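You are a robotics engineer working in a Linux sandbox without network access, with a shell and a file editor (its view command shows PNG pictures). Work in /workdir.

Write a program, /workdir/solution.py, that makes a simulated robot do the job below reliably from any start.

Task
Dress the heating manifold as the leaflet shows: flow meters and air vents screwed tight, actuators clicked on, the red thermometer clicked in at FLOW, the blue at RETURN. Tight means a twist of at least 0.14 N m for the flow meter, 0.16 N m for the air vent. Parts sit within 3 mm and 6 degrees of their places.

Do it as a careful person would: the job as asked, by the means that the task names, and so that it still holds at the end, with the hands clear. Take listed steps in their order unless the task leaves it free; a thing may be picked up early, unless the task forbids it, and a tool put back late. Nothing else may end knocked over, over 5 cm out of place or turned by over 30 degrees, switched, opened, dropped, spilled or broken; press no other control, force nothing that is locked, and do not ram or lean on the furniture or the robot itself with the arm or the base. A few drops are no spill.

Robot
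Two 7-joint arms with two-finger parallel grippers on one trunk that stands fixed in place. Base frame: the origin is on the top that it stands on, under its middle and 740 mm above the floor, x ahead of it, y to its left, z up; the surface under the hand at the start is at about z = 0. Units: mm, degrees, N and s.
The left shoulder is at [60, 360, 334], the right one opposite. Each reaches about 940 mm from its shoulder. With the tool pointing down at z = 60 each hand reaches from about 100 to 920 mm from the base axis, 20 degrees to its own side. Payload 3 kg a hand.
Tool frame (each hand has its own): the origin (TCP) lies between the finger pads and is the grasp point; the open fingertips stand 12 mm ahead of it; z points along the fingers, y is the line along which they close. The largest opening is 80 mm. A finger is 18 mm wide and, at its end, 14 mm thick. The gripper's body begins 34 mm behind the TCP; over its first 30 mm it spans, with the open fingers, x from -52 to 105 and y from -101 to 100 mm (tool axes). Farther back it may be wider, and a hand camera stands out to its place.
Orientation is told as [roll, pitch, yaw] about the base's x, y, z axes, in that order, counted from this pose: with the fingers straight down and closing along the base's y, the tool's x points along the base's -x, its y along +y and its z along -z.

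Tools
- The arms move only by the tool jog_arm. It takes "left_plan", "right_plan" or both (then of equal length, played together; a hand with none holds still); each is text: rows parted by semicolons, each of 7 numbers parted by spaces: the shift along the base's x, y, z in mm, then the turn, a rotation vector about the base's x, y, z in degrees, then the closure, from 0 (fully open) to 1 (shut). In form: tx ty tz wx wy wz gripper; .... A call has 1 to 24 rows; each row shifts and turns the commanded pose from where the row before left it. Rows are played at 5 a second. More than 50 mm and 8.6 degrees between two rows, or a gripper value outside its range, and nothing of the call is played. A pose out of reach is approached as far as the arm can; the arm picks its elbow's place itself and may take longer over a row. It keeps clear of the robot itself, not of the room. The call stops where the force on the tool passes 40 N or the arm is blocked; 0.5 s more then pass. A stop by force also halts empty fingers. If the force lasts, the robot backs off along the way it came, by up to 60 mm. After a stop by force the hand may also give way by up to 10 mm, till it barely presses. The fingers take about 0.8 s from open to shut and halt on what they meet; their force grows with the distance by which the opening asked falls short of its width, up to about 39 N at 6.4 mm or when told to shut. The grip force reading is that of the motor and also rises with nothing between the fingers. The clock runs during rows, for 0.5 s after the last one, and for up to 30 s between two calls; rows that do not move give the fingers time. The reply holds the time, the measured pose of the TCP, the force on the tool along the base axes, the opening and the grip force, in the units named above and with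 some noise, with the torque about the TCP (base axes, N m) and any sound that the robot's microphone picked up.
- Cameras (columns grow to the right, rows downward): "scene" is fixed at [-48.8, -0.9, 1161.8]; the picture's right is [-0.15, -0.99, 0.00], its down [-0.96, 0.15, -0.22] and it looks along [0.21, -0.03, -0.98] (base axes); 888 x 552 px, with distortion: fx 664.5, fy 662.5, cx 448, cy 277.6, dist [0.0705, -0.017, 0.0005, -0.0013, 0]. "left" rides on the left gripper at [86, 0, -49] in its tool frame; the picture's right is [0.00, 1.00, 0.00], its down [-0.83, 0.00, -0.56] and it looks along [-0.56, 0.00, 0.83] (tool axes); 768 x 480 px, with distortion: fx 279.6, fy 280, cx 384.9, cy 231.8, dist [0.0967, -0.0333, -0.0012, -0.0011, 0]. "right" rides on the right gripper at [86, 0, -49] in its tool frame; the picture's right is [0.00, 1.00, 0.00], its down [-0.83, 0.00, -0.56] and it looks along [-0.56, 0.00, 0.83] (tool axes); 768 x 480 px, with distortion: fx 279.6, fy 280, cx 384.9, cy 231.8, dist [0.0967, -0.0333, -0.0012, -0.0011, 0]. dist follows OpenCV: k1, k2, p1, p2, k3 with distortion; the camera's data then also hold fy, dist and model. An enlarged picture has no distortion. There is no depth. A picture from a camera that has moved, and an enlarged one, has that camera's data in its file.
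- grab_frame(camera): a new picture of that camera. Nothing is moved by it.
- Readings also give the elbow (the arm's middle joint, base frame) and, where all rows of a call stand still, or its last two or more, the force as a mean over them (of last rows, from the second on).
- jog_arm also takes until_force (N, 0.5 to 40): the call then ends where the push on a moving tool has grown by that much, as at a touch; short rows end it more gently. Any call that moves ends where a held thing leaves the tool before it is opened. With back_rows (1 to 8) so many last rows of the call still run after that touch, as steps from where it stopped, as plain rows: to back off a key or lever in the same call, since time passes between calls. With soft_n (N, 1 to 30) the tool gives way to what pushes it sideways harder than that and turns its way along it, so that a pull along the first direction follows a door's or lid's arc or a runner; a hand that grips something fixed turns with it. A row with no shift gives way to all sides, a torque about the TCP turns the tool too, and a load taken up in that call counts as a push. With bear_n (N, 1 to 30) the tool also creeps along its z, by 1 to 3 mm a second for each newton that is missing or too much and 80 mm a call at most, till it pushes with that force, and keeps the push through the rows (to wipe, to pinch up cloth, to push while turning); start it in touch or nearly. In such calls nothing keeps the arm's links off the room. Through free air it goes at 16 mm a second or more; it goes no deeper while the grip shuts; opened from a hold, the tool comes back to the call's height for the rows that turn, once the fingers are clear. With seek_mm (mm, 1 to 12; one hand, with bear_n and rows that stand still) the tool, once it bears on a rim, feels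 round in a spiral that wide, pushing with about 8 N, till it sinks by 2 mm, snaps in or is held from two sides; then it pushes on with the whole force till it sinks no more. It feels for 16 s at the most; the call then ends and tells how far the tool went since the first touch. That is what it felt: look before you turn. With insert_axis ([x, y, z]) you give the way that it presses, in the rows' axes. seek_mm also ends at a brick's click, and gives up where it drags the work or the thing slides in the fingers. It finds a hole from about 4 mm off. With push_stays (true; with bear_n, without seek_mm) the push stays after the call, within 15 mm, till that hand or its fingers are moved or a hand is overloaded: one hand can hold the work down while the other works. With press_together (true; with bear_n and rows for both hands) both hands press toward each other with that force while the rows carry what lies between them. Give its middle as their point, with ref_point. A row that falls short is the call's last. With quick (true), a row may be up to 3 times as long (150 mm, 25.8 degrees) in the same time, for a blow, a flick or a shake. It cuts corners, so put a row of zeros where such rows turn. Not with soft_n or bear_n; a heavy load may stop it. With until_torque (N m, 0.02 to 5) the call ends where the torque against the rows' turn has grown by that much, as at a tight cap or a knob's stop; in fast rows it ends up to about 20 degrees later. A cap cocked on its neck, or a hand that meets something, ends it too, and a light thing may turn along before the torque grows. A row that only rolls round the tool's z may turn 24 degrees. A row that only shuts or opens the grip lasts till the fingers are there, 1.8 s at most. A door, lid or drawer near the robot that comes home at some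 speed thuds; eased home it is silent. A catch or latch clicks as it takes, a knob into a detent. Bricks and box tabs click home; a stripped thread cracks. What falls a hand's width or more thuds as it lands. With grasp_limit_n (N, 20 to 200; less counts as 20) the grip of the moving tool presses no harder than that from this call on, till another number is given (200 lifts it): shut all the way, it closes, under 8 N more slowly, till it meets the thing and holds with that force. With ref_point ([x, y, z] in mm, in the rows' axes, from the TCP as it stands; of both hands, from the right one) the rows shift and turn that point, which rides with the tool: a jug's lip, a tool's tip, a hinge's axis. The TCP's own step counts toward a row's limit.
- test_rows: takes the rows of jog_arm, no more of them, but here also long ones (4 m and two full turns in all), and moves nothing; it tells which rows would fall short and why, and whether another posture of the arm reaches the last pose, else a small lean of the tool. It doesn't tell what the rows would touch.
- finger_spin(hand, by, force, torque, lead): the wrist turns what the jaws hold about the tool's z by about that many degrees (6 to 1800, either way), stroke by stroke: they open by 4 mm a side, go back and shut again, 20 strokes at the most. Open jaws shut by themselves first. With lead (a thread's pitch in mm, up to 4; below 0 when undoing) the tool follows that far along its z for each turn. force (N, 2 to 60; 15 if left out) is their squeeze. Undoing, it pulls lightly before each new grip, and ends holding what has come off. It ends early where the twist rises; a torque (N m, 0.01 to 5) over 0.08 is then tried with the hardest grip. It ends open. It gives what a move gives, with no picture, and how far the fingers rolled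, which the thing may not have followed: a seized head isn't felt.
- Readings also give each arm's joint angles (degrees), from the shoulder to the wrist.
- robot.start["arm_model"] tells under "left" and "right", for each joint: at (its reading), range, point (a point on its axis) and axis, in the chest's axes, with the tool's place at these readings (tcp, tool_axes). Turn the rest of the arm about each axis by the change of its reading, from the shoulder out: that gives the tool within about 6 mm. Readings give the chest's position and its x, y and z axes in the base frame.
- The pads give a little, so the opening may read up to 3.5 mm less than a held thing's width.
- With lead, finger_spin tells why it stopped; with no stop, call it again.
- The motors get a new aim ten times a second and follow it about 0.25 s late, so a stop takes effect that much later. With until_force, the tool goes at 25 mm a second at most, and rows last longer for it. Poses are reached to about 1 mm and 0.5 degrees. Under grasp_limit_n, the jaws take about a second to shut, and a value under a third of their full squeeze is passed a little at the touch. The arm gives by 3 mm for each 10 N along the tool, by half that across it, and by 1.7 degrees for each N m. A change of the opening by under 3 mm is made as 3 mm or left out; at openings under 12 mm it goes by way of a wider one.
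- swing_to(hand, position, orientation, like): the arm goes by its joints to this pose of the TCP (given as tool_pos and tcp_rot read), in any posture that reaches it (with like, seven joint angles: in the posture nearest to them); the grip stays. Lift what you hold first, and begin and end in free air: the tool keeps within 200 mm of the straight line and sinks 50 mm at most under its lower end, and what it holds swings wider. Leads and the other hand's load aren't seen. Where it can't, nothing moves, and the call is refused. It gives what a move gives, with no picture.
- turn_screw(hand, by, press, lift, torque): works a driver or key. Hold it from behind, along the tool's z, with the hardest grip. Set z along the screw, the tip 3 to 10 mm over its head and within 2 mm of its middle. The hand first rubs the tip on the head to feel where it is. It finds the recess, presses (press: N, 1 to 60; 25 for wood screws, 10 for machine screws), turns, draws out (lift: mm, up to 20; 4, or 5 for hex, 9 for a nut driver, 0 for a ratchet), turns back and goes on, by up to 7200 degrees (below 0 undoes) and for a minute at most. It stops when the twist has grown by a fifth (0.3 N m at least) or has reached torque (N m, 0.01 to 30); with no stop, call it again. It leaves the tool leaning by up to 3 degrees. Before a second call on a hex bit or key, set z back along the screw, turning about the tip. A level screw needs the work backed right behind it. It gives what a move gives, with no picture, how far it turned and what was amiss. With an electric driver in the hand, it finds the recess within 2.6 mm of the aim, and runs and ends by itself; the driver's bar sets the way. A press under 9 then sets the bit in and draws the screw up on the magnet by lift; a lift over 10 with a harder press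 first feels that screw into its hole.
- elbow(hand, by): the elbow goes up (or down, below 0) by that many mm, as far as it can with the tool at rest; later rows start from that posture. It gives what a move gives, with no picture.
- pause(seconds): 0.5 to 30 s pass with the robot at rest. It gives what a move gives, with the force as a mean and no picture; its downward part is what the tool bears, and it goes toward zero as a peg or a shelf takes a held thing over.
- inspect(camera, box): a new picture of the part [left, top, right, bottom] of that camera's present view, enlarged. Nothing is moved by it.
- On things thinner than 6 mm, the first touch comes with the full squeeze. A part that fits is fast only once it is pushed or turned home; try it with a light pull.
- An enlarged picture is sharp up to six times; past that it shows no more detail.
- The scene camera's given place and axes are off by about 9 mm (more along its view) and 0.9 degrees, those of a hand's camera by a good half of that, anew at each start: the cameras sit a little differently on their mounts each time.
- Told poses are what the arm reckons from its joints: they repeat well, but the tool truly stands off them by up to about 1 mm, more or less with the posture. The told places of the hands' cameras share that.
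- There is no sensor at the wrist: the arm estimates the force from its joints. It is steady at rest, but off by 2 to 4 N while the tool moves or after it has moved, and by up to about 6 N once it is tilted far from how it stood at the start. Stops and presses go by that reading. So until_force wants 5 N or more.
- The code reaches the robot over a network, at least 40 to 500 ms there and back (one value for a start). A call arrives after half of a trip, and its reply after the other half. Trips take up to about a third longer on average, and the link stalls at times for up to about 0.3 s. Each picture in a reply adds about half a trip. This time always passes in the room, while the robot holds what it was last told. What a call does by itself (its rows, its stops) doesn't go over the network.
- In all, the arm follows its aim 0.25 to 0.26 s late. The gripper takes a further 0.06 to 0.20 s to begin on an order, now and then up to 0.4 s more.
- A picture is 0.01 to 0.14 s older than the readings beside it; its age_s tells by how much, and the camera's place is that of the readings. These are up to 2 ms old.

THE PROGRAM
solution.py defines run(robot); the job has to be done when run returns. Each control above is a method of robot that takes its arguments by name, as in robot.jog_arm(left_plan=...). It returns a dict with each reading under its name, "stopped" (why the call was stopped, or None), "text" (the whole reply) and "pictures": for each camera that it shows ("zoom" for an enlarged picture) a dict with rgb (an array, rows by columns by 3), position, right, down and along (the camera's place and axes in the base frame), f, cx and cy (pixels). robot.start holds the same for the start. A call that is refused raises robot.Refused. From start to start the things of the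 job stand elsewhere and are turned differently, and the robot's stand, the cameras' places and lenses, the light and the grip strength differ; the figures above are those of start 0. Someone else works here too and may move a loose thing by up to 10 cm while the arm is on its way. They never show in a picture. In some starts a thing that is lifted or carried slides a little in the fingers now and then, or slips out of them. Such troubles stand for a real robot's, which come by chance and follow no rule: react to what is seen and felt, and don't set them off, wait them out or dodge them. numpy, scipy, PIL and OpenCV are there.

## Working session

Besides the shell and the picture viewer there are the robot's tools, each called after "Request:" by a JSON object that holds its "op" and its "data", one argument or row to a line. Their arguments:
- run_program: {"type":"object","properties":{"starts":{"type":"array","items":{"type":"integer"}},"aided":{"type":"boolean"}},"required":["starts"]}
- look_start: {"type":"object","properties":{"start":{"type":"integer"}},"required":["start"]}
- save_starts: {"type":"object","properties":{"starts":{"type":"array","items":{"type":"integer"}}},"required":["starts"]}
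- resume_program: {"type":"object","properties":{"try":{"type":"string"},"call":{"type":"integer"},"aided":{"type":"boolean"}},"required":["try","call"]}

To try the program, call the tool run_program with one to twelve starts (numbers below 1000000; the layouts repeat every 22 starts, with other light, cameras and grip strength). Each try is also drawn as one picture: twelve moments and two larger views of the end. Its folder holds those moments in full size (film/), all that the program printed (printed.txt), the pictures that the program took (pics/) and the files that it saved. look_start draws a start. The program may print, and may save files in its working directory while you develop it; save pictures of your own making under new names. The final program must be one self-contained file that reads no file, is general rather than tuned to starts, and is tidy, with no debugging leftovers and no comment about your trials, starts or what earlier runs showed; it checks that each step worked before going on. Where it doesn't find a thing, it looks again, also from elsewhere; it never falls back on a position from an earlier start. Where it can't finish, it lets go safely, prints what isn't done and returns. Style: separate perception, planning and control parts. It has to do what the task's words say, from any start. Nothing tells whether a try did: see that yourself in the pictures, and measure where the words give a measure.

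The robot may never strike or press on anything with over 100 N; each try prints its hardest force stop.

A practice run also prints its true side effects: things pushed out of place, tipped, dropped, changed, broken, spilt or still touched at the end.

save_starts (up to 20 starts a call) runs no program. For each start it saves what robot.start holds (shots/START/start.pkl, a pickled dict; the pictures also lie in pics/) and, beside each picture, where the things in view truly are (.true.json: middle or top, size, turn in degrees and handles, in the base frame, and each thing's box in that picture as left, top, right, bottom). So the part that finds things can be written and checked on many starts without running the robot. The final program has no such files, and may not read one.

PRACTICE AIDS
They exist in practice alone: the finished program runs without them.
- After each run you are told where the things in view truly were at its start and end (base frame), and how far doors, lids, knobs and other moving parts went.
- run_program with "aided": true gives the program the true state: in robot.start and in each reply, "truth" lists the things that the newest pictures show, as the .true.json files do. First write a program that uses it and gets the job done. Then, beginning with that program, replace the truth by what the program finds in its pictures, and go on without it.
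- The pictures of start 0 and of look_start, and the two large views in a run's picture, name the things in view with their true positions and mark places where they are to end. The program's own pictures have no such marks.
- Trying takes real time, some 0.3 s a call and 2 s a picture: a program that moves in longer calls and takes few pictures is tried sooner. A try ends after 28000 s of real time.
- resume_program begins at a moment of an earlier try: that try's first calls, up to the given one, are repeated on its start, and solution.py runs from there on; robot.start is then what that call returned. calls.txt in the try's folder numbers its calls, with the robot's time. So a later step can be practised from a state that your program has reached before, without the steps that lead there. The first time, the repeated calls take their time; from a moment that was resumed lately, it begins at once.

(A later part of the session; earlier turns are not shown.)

View /workdir/runs/058_start72/film.png

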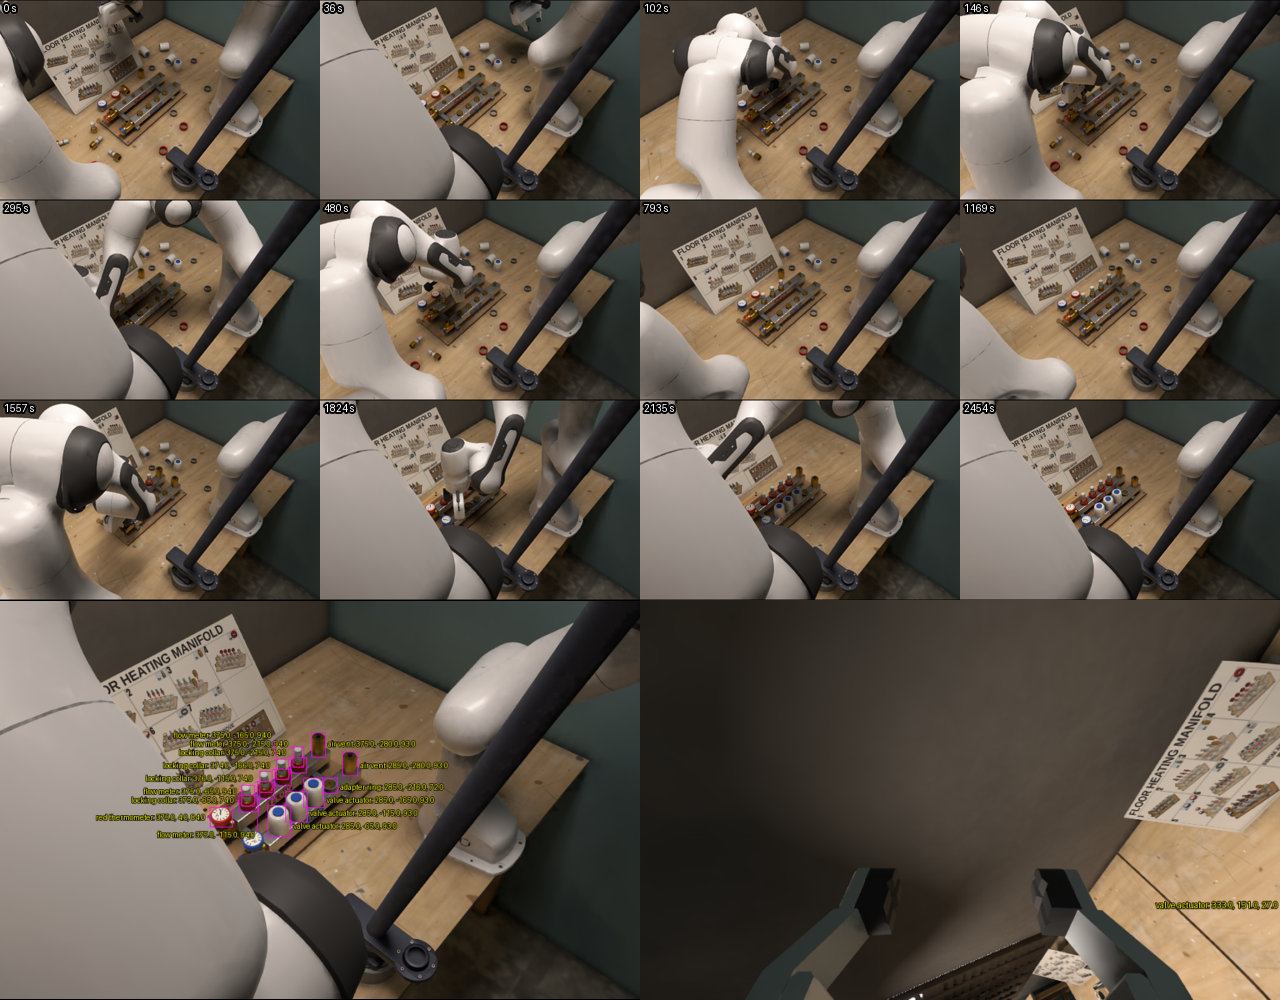

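```bash
cd /workdir && dev/L 058_start72 903 967 200 | grep -v "swing_to" | cut -c1-170; cat dev/jm.py; python3 dev/jm.py 058_start72 907 922 929 938 943 949 960
```

```text
[903]   locate_fitted actuator d=[-0.4 -0.1 -1.4] ang=0.2 s=0.79
[903] MOVE actuator ~ right pinch-6.0 [ 588.4 -405.    20.5] tilt 90 -> [ 480.  -500.    20.5] cost 0.2 0.3 cpu 163
[906]   jog_arm r  t=2022 [ 385.3 -331.9  915.5] F [3.1 2.5 1. ] w 69.8 q7 -89.7 T -0.63 
[910]   jog_arm r  t=2028 [ 588.2 -405.3   79.5] F [ 0.2 -1.9  1.3] w 69.8 q7 -96.7 T 0.01 
[911]   locate_resting actuator d=[0.7 0.4 0. ] ang=0.2 s=0.67
[912]   jog_arm r  t=2030 [ 588.7 -404.6   71.2] F [ 0.8 -0.7  0.9] w 69.8 q7 -96.6 T 0.02 
[913] * jog_arm r {'until_force': 14} t=2034 [ 588.9 -404.8   14.3] F [-0.8 -0.5  2.8] w 69.8 q7 -98.6 T 0.13 
[914] * jog_arm r {'grasp_limit_n': 200} t=2036 [ 588.9 -404.7   14.4] F [-1.  -0.6  2.9] w 52.4 q7 -98.6 T 0.12 
[915] * jog_arm r {'until_force': 22} t=2039 [ 589.1 -404.7   79.7] F [ 0.3  0.1 -0.7] w 52.4 q7 -95.6 T -0.15 
[917]   jog_arm r  t=2042 [ 480.  -500.1   79.3] F [-0.5  0.4  0.5] w 52.4 q7 -122.9 T 0.04 
[918]   jog_arm r  t=2043 [ 480.1 -499.7   39.1] F [0.8 0.5 1. ] w 52.4 q7 -125.5 T 0.11 
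[919] * jog_arm r {'until_force': 12} t=2045 [ 479.8 -499.8   14.1] F [1.2 0.4 3.9] w 52.4 q7 -128.2 T 0.04 
[920]   jog_arm r  t=2046 [ 479.7 -499.7   14.1] F [1.3 0.6 3. ] w 70.4 q7 -128.2 T 0.03 
[921]   jog_arm r  t=2048 [ 479.5 -499.7   79.1] F [1.1 0.5 0.9] w 70.4 q7 -123.4 T 0.01 
[922]   locate_resting actuator d=[ 1.7 -6.7  0. ] ang=1.9 s=0.73
[922] MOVE actuator ^ right h35 t70 s0 r0 [ 481.7 -506.7   20.5] tilt 90 -> [330.  150.   26.5] cost 0.4 0.3 cpu 172
[923]   jog_arm r  t=2057 [ 479.5 -499.8   78.9] F [1.1 0.6 0.9] w 55.4 q7 -123.4 T 0.01 
[925]   jog_arm r  t=2061 [ 490.6 -506.5   86. ] F [ 0.2  0.3 -0.3] w 55.4 q7 -191.5 T -0.03 
[926]   locate_resting actuator d=[2.  0.3 0. ] ang=2.2 s=0.47
[927]   jog_arm r  t=2063 [ 492.2 -507.1   77.4] F [ 1.4 -0.6  1.5] w 55.4 q7 -190.2 T 0.18 
[928] * jog_arm r {'until_force': 14} t=2066 [ 492.5 -506.5   20.7] F [-0.7 -2.3  0.1] w 55.4 q7 -188.7 T 0.12 
[929] * jog_arm r {'grasp_limit_n': 200} t=2068 [ 492.5 -506.5   20.8] F [-0.7 -2.5  0.2] w 40.1 q7 -188.7 T 0.13 
[930] * jog_arm r {'until_force': 22} t=2071 [ 492.  -506.5   86. ] F [-0.2 -0.5 -0.6] w 40.1 q7 -190.1 T -0.2 
[937]   jog_arm r  t=2085 [330.3 149.5 100.3] F [ 1.4  0.6 -2.6] w 40.1 q7 29.9 T 0.14 
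[938]   locate_held d=[ 1.5 -0.9  0.6] ang=[-0.1  4.9 -0.2] s=0.69
[939]   jog_arm r  t=2087 [330.3 150.9  58.7] F [ 2.  -1.1 -4.3] w 40.1 q7 26.6 T -0.04 
[940] * jog_arm r {'until_force': 12} t=2089 [330.6 150.9  41.6] F [ 0.5 -2.1 -0.1] w 40.1 q7 26.5 T 0.02 stopped in row 2 (right hand): the force on the tool changed by 
[941]   jog_arm r  t=2090 [330.6 150.9  41.6] F [ 0.4 -1.6 -1.6] w 55.1 q7 26.5 T 0.02 
[942]   jog_arm r  t=2092 [330.3 150.8 100.2] F [ 0.3  0.1 -2.3] w 55.1 q7 27.8 T -0.07 
[943]   locate_resting actuator d=[3.5 0.3 0. ] ang=0.0 s=0.64
[943]   locate_resting actuator d=[0. 0. 0.] ang=0.0 s=0.88
[943] MOVE actuator ~ right h16 t150 s0 r0 [332.8 150.   26.5] tilt 180 -> [230.  200.   22.1] cost 0.2 0.2 cpu 177
[944]   jog_arm r  t=2096 [330.2 150.8  99.9] F [ 0.3  0.1 -2.3] w 55.1 q7 27.9 T -0.07 
[948]   jog_arm r  t=2105 [332.8 149.7 102. ] F [-0.6 -0.2  1.9] w 55.1 q7 -177.2 T 0.22 
[949]   locate_resting actuator d=[-0.7 -0.1  0. ] ang=0.0 s=0.29
[949] TROUBLE the actuator is not where it was expected
[951]   jog_arm r  t=2113 [339.4 152.1 176.6] F [-0.6 -0.5  1.6] w 55.1 q7 32.2 T -0.09 
[955]   jog_arm r  t=2117 [330.8 156.6 176.5] F [ 0.7 -1.6  1.8] w 55.1 q7 -31.8 T -0.06 
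[956] RECOUNT gone [] new [('actuator', [333.0, 150.0, 26.0], 180)] missing [] cpu 179
[956] MOVE actuator ~ right h16 t150 s0 r0 [332.8 150.1  26.5] tilt 180 -> [230.  200.   22.1] cost 0.2 0.2 cpu 182
[957]   jog_arm r  t=2123 [330.8 156.6 176.5] F [ 0.7 -1.6  1.9] w 55.1 q7 -31.8 T -0.06 
[959]   jog_arm r  t=2128 [332.4 150.1 102. ] F [ 1.1 -2.4  2.5] w 55.1 q7 -177.1 T 0.08 
[960]   locate_resting actuator d=[-0.4 -0.1  0. ] ang=0.0 s=0.29
[960] TROUBLE the actuator is not where it was expected
[962]   jog_arm r  t=2136 [339.3 152.4 176.1] F [ 0.  -1.4  1.5] w 55.1 q7 32.3 T -0.06 
[966]   jog_arm r  t=2140 [330.  156.8 176.2] F [1.1 0.4 1.4] w 55.1 q7 -31.3 T -0.01 
[967] RECOUNT gone [] new [] missing ['actuator'] cpu 183
import sys,glob,cv2,numpy as np
d=glob.glob('/workdir/runs/'+sys.argv[1]+'*')[0]; fs=sorted(glob.glob(d+'/o*.jpg'))
if len(sys.argv)>2: fs=[f for f in fs if any((a.isdigit() and int(f.split('/o')[-1][:4])==int(a)) or (not a.isdigit() and '-' not in a and a in f.split('/')[-1]) or ('-' in a and int(a.split('-')[0])<=int(f.split('/o')[-1][:4])<=int(a.split('-')[1])) for a in sys.argv[2:])]
fs=fs[:24]; cols=min(len(fs),4 if len(fs)<=12 else 6); w=min(500,1560//cols); h=w*480//600; M=np.zeros((h*-(-len(fs)//cols),w*cols,3),'u1')
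for k,f in enumerate(fs):
    i=cv2.resize(cv2.imread(f)[:,84:684],(w,h),interpolation=cv2.INTER_AREA); cv2.putText(i,f.split('/')[-1][1:-4],(2,12),0,.45,(255,255,0),1); M[k//cols*h:k//cols*h+h,k%cols*w:k%cols*w+w]=i
cv2.imwrite('/workdir/v/m.png',M)
```

```bash
cd /workdir && cat src/20_view.py src/30_find.py
```

```text
# ======================================================================================
# Perception
# ======================================================================================


class Camera:
    """What is learnt about a hand camera: its error on the mount and the colour that the table has for it."""

    def __init__(self):
        self.error = Pose(np.zeros(3))
        self.table = None


class View:
    """One picture, the camera's place and the known solids that may hide things in it."""

    def __init__(self, picture, camera, screens=()):
        self.rgb, self.camera, self.screens = picture["rgb"], camera, list(screens)
        axes = np.transpose([picture["right"], picture["down"], picture["along"]])
        self.told = Pose(picture["position"], Rotation.from_matrix(axes).as_matrix())
        self.focal = np.array([picture["f"], picture.get("fy", picture["f"])])
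        self.centre = np.array([picture["cx"], picture["cy"]])
        self.lens = np.array(picture.get("dist", np.zeros(5)), float)
        self.size = np.array(self.rgb.shape[1::-1])
        self.smoothed = {}

    @property
    def pose(self):
        return self.told * self.camera.error

    def image(self, local):
        """Pixels of points that are given in the camera's frame."""
        depth = np.maximum(local[..., 2], 1.0)
        x, y = local[..., 0] / depth, local[..., 1] / depth
        k1, k2, p1, p2, k3 = self.lens
        r2 = np.minimum(x * x + y * y, 2.6)
        gain = 1 + r2 * (k1 + r2 * (k2 + r2 * k3))
        bent = [x * gain + 2 * p1 * x * y + p2 * (r2 + 2 * x * x), y * gain + 2 * p2 * x * y + p1 * (r2 + 2 * y * y)]
        return np.stack(bent, -1) * self.focal + self.centre

    def rays(self, pixels):
        matrix = np.array([[self.focal[0], 0, self.centre[0]], [0, self.focal[1], self.centre[1]], [0, 0, 1]])
        flat = cv2.undistortPoints(np.reshape(pixels, (-1, 1, 2)).astype(float), matrix, self.lens)[:, 0]
        return np.c_[flat, np.ones(len(flat))] @ self.pose.R.T

    def on_level(self, pixels, z):
        rays = self.rays(pixels)
        return self.pose.p + rays * ((z - self.pose.p[2]) / np.minimum(rays[:, 2:], -1e-6))

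    def scale(self, point):
        """Pixels to the millimetre at a point."""
        return self.focal[0] / max(self.pose.local(point)[2], 1.0)

    def behind(self, solids):
        """The same picture, with more things that may hide parts of it."""
        view = copy.copy(self)
        view.screens = self.screens + list(solids)
        vars(view).pop("depth", None)
        return view

    @cached_property
    def depth(self):
        """How far the sight is free, at every fourth pixel."""
        columns, rows = (np.arange(2, size, 4) for size in self.size)
        rays, free = self.rays(grid(rows, columns)[:, ::-1]), np.full(len(rows) * len(columns), 1e4)
        for solid in self.screens:
            free = np.minimum(free, solid.first_hit(self.pose.p, rays))
        return cv2.erode(free.reshape(len(rows), -1).astype(np.float32), np.ones((3, 3)))

    def look(self, points):
        """The pixels of points, and whether each is in sight."""
        local = self.pose.local(points)
        pixels = self.image(local)
        cell = np.clip(pixels, 0, self.size - 1).astype(int) // 4
        inside = np.all((pixels > 5) & (pixels < self.size - 6), -1) & (local[..., 2] > 20)
        return pixels, inside & (local[..., 2] < self.depth[cell[..., 1], cell[..., 0]] + 6)

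    def tones(self, blur):
        """Logarithms of brightness, of red over green and of green over blue."""
        blur = round(max(blur, 0.6) * 2) / 2
        if blur not in self.smoothed:
            mix = np.array([[0.2, 0.4, 0.1], [1, -1, 0], [0, 1, -1]], np.float32)
            self.smoothed[blur] = cv2.GaussianBlur(np.log(self.rgb + np.float32(12)) @ mix.T, (0, 0), blur)
        return self.smoothed[blur]

    @cached_property
    def colours(self):
        """For each pixel, how much it looks like BRASS, RED, BLUE and PALE; the table is the reference."""
        red, yellow = np.moveaxis(self.tones(1)[..., 1:] - self.camera.table, -1, 0)
        is_red, is_blue = ramp(red - 0.3 * yellow, 0.2, 0.45), ramp(red + yellow, -0.7, -0.95)
        is_brass = ramp(yellow, 0.12, 0.35) * (1 - is_red)
        is_pale = ramp(red + yellow, -0.1, -0.25) * (1 - is_blue) * (1 - is_red)
        return np.dstack([is_brass, is_red, is_blue, is_pale]).astype(np.float32)


def sample(image, pixels):
    flat = pixels.reshape(-1, pixels.shape[-2], 2).astype(np.float32)
    values = cv2.remap(image, flat, None, cv2.INTER_LINEAR, borderMode=cv2.BORDER_REPLICATE)
    return values.reshape(*pixels.shape[:-1], -1)


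def learn_table(camera, views):
    """Most of the ground in front of the robot is bare table."""
    ground = grid(np.arange(150, 600, 10), np.arange(-550, 550, 10), [0])
    tones = []
    for view in views:
        pixels, seen = view.look(ground)
        tones.append(sample(view.tones(1), pixels)[seen, 1:])
    camera.table = np.median(np.vstack(tones), 0)


def across(view, points, tangents):
    """Unit vectors in the picture at right angles to an outline."""
    ahead, here = (view.image(view.pose.local(p)) for p in (points + 0.1 * tangents, points))
    return unit(ahead - here)[:, ::-1] * [1, -1]


def match_edges(view, shape, pose, reach):
    """Pairs points of a shape's outline with the nearest clear edges in the picture."""
    scale = view.scale(pose.at(shape.height / 2))
    points, tangents = shape.edges(pose, view.pose.p, max(1.0, 1.5 / scale))
    pixels, seen = view.look(points)
    if seen.sum() < 10:
        return None
    points, pixels, normals = points[seen], pixels[seen], across(view, points[seen], tangents[seen])
    reach = max(reach * scale, 1.0)
    steps = np.arange(-np.ceil(2 * reach) - 2, np.ceil(2 * reach) + 3) / 2
    line = pixels[:, None] + normals[:, None] * steps[:, None]
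    beside = normals[:, None, ::-1] * [1, -1] * max(0.4 * scale, 0.7)
    tones = view.tones(min(0.4 * scale, 1.5))
    profile = sum(sample(tones, line + side * beside) for side in (-1, 0, 1)) / 3
    slope = np.linalg.norm(profile[:, 2:] - profile[:, :-2], axis=2)
    before, here, after, steps = slope[:, :-2], slope[:, 1:-1], slope[:, 2:], steps[2:-2]
    merit = np.minimum(here, 0.3) * ((here > before) & (here >= after)) * np.exp(-(steps / reach) ** 2)
    best = np.arange(len(points)), merit.argmax(1)
    bend = np.minimum(before[best] - 2 * here[best] + after[best], -1e-9)
    found = pixels + normals * (steps[best[1]] + 0.25 * (before[best] - after[best]) / bend)[:, None]
    clear = merit[best] > 0.012
    return pose.local(points[clear]), normals[clear], found[clear], reach


def fit(arrange, spreads, reaches):
    """Finds the numbers with which outlines lie best on the edges in their pictures.

    arrange(numbers) lists (view, shape, pose); the numbers start at zero and are expected within spreads."""
    spreads, numbers = np.array(spreads, float), np.zeros(len(spreads))
    for reach in reaches:
        matches = [match_edges(*sighting, reach) for sighting in arrange(numbers)]

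        def misses(trial):
            rows = [np.zeros(0)]
            for (view, _, pose), match in zip(arrange(trial), matches):
                if match:
                    points, normals, found, pixels = match
                    rows.append(np.sum((view.image(view.pose.local(pose(points))) - found) * normals, 1) / pixels)
            return np.concatenate(rows) * 2.5

        miss = misses(numbers)
        slopes = np.column_stack([(misses(numbers + step) - miss) / 0.01 for step in np.diag(spreads) * 0.01])
        change = np.zeros(len(spreads))
        for _ in range(4):
            weighted = slopes.T / (1 + (miss + slopes @ change) ** 2) / 10
            change = -np.linalg.solve(weighted @ slopes + np.eye(len(change)), weighted @ miss + numbers / spreads)
        numbers = numbers + change * spreads
    return numbers


def flat_pose(x, y, heading):
    return Pose([x, y, 0], turn(heading * UP))


def find_manifold(views):
    """Slides the pattern of brass fittings and bare steel over the pictures."""
    plain = Manifold(Pose(-Manifold.MIDDLE * [1, 1, 0]))
    brass = np.array([pose.at(shape.height / 2) for shape, pose in plain.fittings])
    steel = plain.pose(grid([plain.RETURN, plain.FLOW], [25, -25, -75, -125, -185], [plain.BAR]))
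    xs, ys = np.arange(0, 720, 3.0), np.arange(-600, 600, 3.0)
    maps = []
    for colour, level in ((BRASS, brass[0, 2]), (PALE, plain.BAR)):
        looks = [(view, *view.look(grid(xs, ys, [level]).reshape(len(xs), -1, 3))) for view in views]
        total = sum(sample(view.colours, pixels)[..., colour] * seen for view, pixels, seen in looks)
        maps.append(cv2.GaussianBlur(total / (sum(seen for *_, seen in looks) + 0.1), (0, 0), 1.5).astype(np.float32))
    best = (0.0, None)
    for heading in span(60, 3):
        score = 1.0
        for image, points in zip(maps, (brass, steel)):
            shifts = np.round(flat_pose(0, 0, heading)(points)[:, :2] / 3).astype(int)
            score = score * sum(np.roll(image, -shift, (0, 1)) for shift in shifts) / len(shifts)
        i, j = np.unravel_index(score.argmax(), score.shape)
        if score[i, j] > best[0]:
            best = (score[i, j], flat_pose(xs[i], ys[j], heading) * plain.pose)
    return Manifold(best[1]) if best[0] > 0.3 else None


def align_view(view, manifold):
    """The shift of the manifold, over the table and toward the camera, with which its fittings look most like brass."""
    toward = unit(view.pose.p - manifold.pose(Manifold.MIDDLE))
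    shifts = grid(span(24, 1.5), span(24, 1.5), span(30, 6)) @ np.array([EX, EY, toward])
    score = np.zeros(len(shifts))
    for shape, pose in manifold.fittings:
        points, _, areas = shape.skin(pose, view.pose.p, 4.0)
        pixels = view.image(view.pose.local(points + shifts[:, None]))
        score += sample(view.colours, pixels)[..., BRASS] @ (areas * view.look(points)[1])
    return shifts[score.argmax()]


def outline_match(views, manifold):
    """How much of the fittings' outlines lies on edges of the pictures."""
    matches = [edge_match(view, shape, pose, IN_PLACE, 0.4)[0] for view in (view.behind([]) for view in views)
               for shape, pose in manifold.fittings if view.look(shape.middle(pose)[None])[1][0]]
    return sum(matches) / max(len(matches), 12)


def calibrate(camera, views, manifold):
    """Finds the error of one camera's mount together with the manifold's exact pose."""
    camera.error, feet = Pose(np.zeros(3)), np.array([pose.p for _, pose in manifold.fittings])
    views = [view for view in (view.behind([]) for view in views) if view.look(feet + 10 * UP)[1].sum() >= 8]
    targets = [unit(view.pose.local(feet + align_view(view, manifold))) for view in views]
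    spreads = np.array([10, 10, 3, 8, 8, 12, 0.7, 0.7, 0.7])

    def arrange(numbers):
        camera.error = Pose(numbers[3:6], turn(numbers[6:]))
        return Manifold(manifold.pose * flat_pose(*numbers[:3]))

    def misses(numbers):
        points = np.array([pose.p for _, pose in arrange(numbers).fittings])
        rows = [(unit(view.pose.local(points)) - target).ravel() * 100 for view, target in zip(views, targets)]
        return np.concatenate([*rows, numbers / spreads])

    def polish(rough):
        fresh = [view.behind([]) for view in views]

        def sightings(numbers):
            fittings = arrange(rough + numbers).fittings
            return [(view, shape, pose) for view in fresh for shape, pose in fittings]

        return rough + fit(sightings, spreads, (3, 2.5, 2, 1.5, 1, 0.7, 0.7))

    return arrange(polish(polish(least_squares(misses, np.zeros(len(spreads)), loss="soft_l1").x)))


def find_leaflet(views, manifold):
    """The leaflet stands behind the manifold, more or less to one side. It is pale, and ruled down its middle and sides."""

    def mean_over(poses, points, image_of):
        looks = [(view, *view.look(np.array([pose(points) for pose in poses]))) for view in views]
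        total = sum(sample(image_of(view), pixels)[..., 0] * seen for view, pixels, seen in looks)
        return np.mean(total / (sum(seen for *_, seen in looks) + 0.1), 1)

    def paleness(poses, points):
        return mean_over(poses, points, lambda view: view.colours[..., PALE] - 0.5)

    def thin_lines(view):
        return np.minimum(cv2.morphologyEx(view.tones(0.6)[..., 0], cv2.MORPH_BLACKHAT, np.ones((5, 5))), 0.08)

    poses = [manifold.pose * Leaflet.USUAL * Pose(y * EY) for y in span(600, 2)]
    pale = paleness(poses, grid([0], [0], [10, 25, 40, 55]))
    pose = poses[np.convolve(pale, np.ones(int(Leaflet.width / 2)), "same").argmax()]
    poses = [pose.turned(turn(angle * UP), pose.p).shifted(x * EX) for x, angle in grid(span(30, 1), span(8, 0.4))]
    pose = poses[np.argmax(paleness(poses, Leaflet.FOOT + 3 * UP) - paleness(poses, Leaflet.FOOT - 3 * UP))]
    poses = [pose * Pose(y * EY) for y in span(25, 1)]
    return poses[mean_over(poses, Leaflet.RULES, thin_lines).argmax()]


LIKELY, SURE = 0.45, 0.75
IN_PLACE = np.zeros((1, 3))


def colour_match(view, kind, pose, shifts):
    """For each shift of a pose: how well the part's faces have their colours, and how much of them is in sight."""
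    points, colours, areas = kind.skin(pose, view.pose.p, 3.5)
    pixels, seen = view.look(points + shifts[:, None])
    agree = np.take_along_axis(sample(view.colours, pixels), colours[None, :, None], 2)[..., 0]
    weights = seen * areas / np.sqrt(np.bincount(colours, areas))[colours]
    return np.sum(agree * weights, 1) / (weights.sum(1) + 1e-6), seen @ areas / areas.sum()


def edge_hits(view, kind, pose, shifts, tolerance):
    """For each shift of a pose and each point of the part's outline: how clear an edge the picture shows there,
    and whether the point is in sight. Also each point's share of the outline, and the way that it faces."""
    points, tangents = kind.edges(pose, view.pose.p, 3.5)
    pixels, seen = view.look(points + shifts[:, None])
    scale = view.scale(kind.middle(pose))
    blur = max(tolerance * scale, 1.0)
    normals, tones = across(view, points, tangents), view.tones(blur * 0.8)
    over, along = (np.linalg.norm(sample(tones, pixels + way) - sample(tones, pixels - way), axis=2)
                   for way in 1.3 * blur * np.array([normals, normals[:, ::-1] * [1, -1]]))
    flat = pixels[len(shifts) // 2] / scale
    shares = 1 / np.sum(ramp(np.linalg.norm(flat - flat[:, None], axis=2), 3, 0), 1)
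    outward = normals * np.sign(np.sum(normals * (flat - flat.mean(0)), 1, keepdims=True))
    return ramp(over - 2 * along, 0.01, 0.1) * seen, seen, shares, outward


def edge_match(view, kind, pose, shifts, tolerance):
    """For each shift of a pose: how much of the part's outline lies on edges of the picture."""
    hits, seen, shares, _ = edge_hits(view, kind, pose, shifts, tolerance)
    return hits @ shares / (seen @ shares + 1e-6)


def stands_out(view, kind, pose):
    """Whether the picture has edges on all sides of a part. The walls and the leaflet are grey too, but have not."""
    hits, _, shares, outward = edge_hits(view, kind, pose, IN_PLACE, 0.7)
    sides = np.maximum(turns(UP, np.arange(0, 360, 30))[:, :2, 0] @ outward.T, 0) ** 2 * shares
    return np.min(sides @ hits[0] / sides.sum(1)) > 0.12


def likeness(view, kind, pose, shifts=IN_PLACE, tolerance=0.7):
    """For each shift of a pose: how well the picture shows the part there (0 to 1), and how much of it is in sight."""
    colour, in_sight = colour_match(view, kind, pose, shifts)
    return np.sqrt(colour * edge_match(view, kind, pose, shifts, tolerance)), in_sight


def best_views(views, kind, pose, count):
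    """The views that show most of a part, and show it largest."""
    probes = pose(grid([-kind.radius, kind.radius], [-kind.radius, kind.radius], [0.3, 0.9]) * [0.7, 0.7, kind.height])
    merits = []
    for view in views:
        steep = unit(view.pose.p - pose.p)[2]
        merits.append(view.look(probes)[1].mean() ** 3 * view.scale(pose.p) * ramp(steep, 0.2, 0.8))
    return [views[i] for i in np.argsort(merits)[::-1][:count] if merits[i] > 0.25 * max(merits) > 0]


def judge(views, kind, pose, shifts=IN_PLACE, tolerance=0.7):
    """The likeness over several views, for each shift."""
    if not views:
        return np.zeros(len(shifts))
    scores, weights = np.moveaxis([likeness(view, kind, pose, shifts, tolerance) for view in views], 1, 0)
    return np.sum(scores * weights ** 2, 0) / np.maximum(np.sum(weights ** 2, 0), 0.3 * len(views))


def refine(views, shape, pose, spreads, reaches, frame=np.eye(3)):
    """Fits a pose to the pictures. The spreads are those of its shift and its turn, in the axes of frame."""
    middle = pose.at(shape.height / 2)

    def place(numbers):
        return pose.turned(turn(frame @ numbers[3:]), middle).shifted(frame @ numbers[:3])

    return place(fit(lambda numbers: [(view, shape, place(numbers)) for view in views], spreads, reaches))


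def refine_resting(views, kind, pose, manifold, reaches=(2.5, 1.8, 1.2, 0.8)):
    """Fits a part that rests on the ground. Only a thermometer may lean on something at an angle of its own."""
    tilt = kind.settled(angle_between(pose.axis, UP))
    if 20 < tilt < 70:
        return refine(views, kind, pose, (4, 4, 2, 8, 8, 10), reaches)
    fitted = refine(views, kind, pose, (4, 4, 0.4, 0.4, 0.4, 10), reaches)
    return kind.resting(manifold.ground(kind.middle(fitted)), heading_of(fitted.axis), tilt)


def colour_peaks(views, colour, level, size, cells):
    """The cells over which the views agree most on a colour at some height."""
    total, count = np.zeros((2, *cells.shape[:2]), np.float32)
    for view in views:
        pixels, seen = view.look(cells + level * UP)
        total += sample(view.colours, pixels)[..., colour] * seen
        count += seen
    pitch = np.linalg.norm(cells[0, 0] - cells[0, 1])
    share = cv2.GaussianBlur(total / np.maximum(count, 1), (0, 0), 0.75 * size / pitch)
    return cells[(share >= cv2.dilate(share, np.ones((7, 7)))) & (share > 0.08)]


def guesses(views, kind, tilt, mark, manifold, cells):
    """Rough poses of what might be parts of a kind that rest at a tilt."""
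    colour, height, radius = mark
    shifts = grid(*[span(max(8, 0.7 * kind.radius), 2)] * 2, [0])
    poses = [kind.resting(np.zeros(3), heading, tilt) for heading in range(0, 360 if tilt % 180 else 1, 15)]
    for peak in colour_peaks(views, colour, poses[0].at(height)[2], radius, cells):
        placed = [pose.shifted(manifold.ground(peak) - pose.at(height) * [1, 1, 0]) for pose in poses]
        chosen = best_views(views, kind, placed[0], 2)
        if judge(chosen, kind, placed[0], shifts, 2.0).max() < 0.15:
            continue
        scores = np.array([judge(chosen, kind, pose, shifts, 1.5) for pose in placed])
        best = scores.max(1)
        for i in np.argsort(best)[::-1]:
            if best[i] > max(0.3, 0.8 * best.max()) and best[i] >= max(best[i - 1], best[(i + 1) % len(best)]):
                yield placed[i].shifted(shifts[scores[i].argmax()])


def sunk_in(kind, pose, solids):
    """Whether a part would stand inside one of the solids."""
    core = pose(np.outer([kind.marks[0][1], 0.75 * kind.height], UP))
    return any(solid.distance(core).min() < 4 for solid in solids)


def find_parts(views, manifold, kinds, middle, reach, taken):
    """Lists (score, kind, pose) for the loose parts near a place and outside the taken room, the surest first."""
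    xs, ys = (middle[i] + span(reach[i], 3) for i in range(2))
    cells = grid(xs, ys, [0]).reshape(len(xs), len(ys), 3)
    found = []
    for kind, tilt, mark in ((kind, tilt, mark) for kind in kinds for tilt in (0.0, *kind.tilts) for mark in kind.marks):
        for pose in guesses(views, kind, tilt, mark, manifold, cells):
            if manifold.on_table(pose.p) and not sunk_in(kind, pose, taken):
                chosen = best_views(views, kind, pose, 4)
                pose = refine_resting(chosen, kind, pose, manifold)
                if not kind.grey or any(stands_out(view, kind, pose) for view in chosen):
                    found.append((float(judge(chosen, kind, pose)[0]), kind, pose))
    kept, taken = [], list(taken)
    for score, kind, pose in sorted(found, key=lambda entry: -entry[0]):
        if score > LIKELY and not sunk_in(kind, pose, taken):
            kept.append((score, kind, pose))
            taken += [solid.moved(pose) for solid in kind.solids]
    return kept


def is_gone(views, kind, pose):
    """Whether the pictures have a good sight of a part's place and do not show it there."""
    clear = [view for view in best_views(views, kind, pose, 3)
             if likeness(view, kind, pose)[1][0] > 0.9 and view.scale(pose.p) > 0.7]
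    shifts = grid(span(3, 1.5), span(3, 1.5), [0])
    return bool(clear) and max(judge([view], kind, pose, shifts).max() for view in clear) < 0.8 * LIKELY


def locate_resting(views, kind, pose, manifold):
    """The exact pose of a part that rests about where it is expected, and how sure that is."""
    shifts = grid(span(6, 1), span(6, 1), [0])
    pose = pose.shifted(shifts[judge(views, kind, pose, shifts, 1.0).argmax()])
    pose = refine_resting(views, kind, pose, manifold, (2, 1.5, 1, 0.7, 0.5))
    return pose, float(judge(views, kind, pose, tolerance=0.5)[0])


def locate_held(view, kind, pose, tool):
    """The exact pose of a part between the fingers, where it may have slid or swung, and how sure that is.
    A grey part is told by its outline alone, since what lies behind it is often grey as well."""

    def merit(candidate, shifts, tolerance):
        colour = 1.0 if kind.grey else colour_match(view, kind, candidate, shifts)[0]
        slide = np.linalg.norm(kind.middle(candidate) + shifts - kind.middle(pose), axis=1)
        return (np.sqrt(colour) * edge_match(view, kind, candidate, shifts, tolerance)
                - slide / 80 - angle_between(candidate.axis, pose.axis) / 150)

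    shifts, starts = grid(span(8, 1), [0], span(11, 1)) @ tool.R.T, []
    for swing in span(20, 5):
        swung = pose.turned(turn(swing * tool.R[:, 1]), tool.p)
        merits = merit(swung, shifts, 0.7)
        starts.append((merits.max(), swung.shifted(shifts[merits.argmax()])))
    starts = [pose] + [start for _, start in sorted(starts, key=lambda entry: -entry[0])[:4]]
    fits = [refine([view], kind, start, (3, 0.7, 3, 0.7, 4, 0.7), (2, 1.5, 1, 0.7, 0.5, 0.4), tool.R) for start in starts]
    best = max(fits, key=lambda fitted: merit(fitted, IN_PLACE, 0.3)[0])
    return best, float(edge_match(view, kind, best, IN_PLACE, 0.4)[0])


def locate_guide(view, shape, pose):
    """The shift over the table that puts a stud, a well or a fitted part where the picture shows it."""
    return refine([view], shape, pose, (1.5, 1.5, 0.1, 0.1, 0.1, 0.1), (2, 1.5, 1, 0.7, 0.5)).p - pose.p


def locate_fitted(view, kind, pose):
    """The pose of a part on its guide, where it may stand too high, and how sure that is."""
    rises = grid([0], [0], np.arange(-2, 16, 0.5))
    pose = pose.shifted(rises[judge([view], kind, pose, rises, 0.5).argmax()])
    pose = refine([view], kind, pose, (0.3, 0.3, 2, 1, 1, 0.1), (1.2, 0.8, 0.6, 0.4))
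    return pose, float(judge([view], kind, pose, tolerance=0.5)[0])
```

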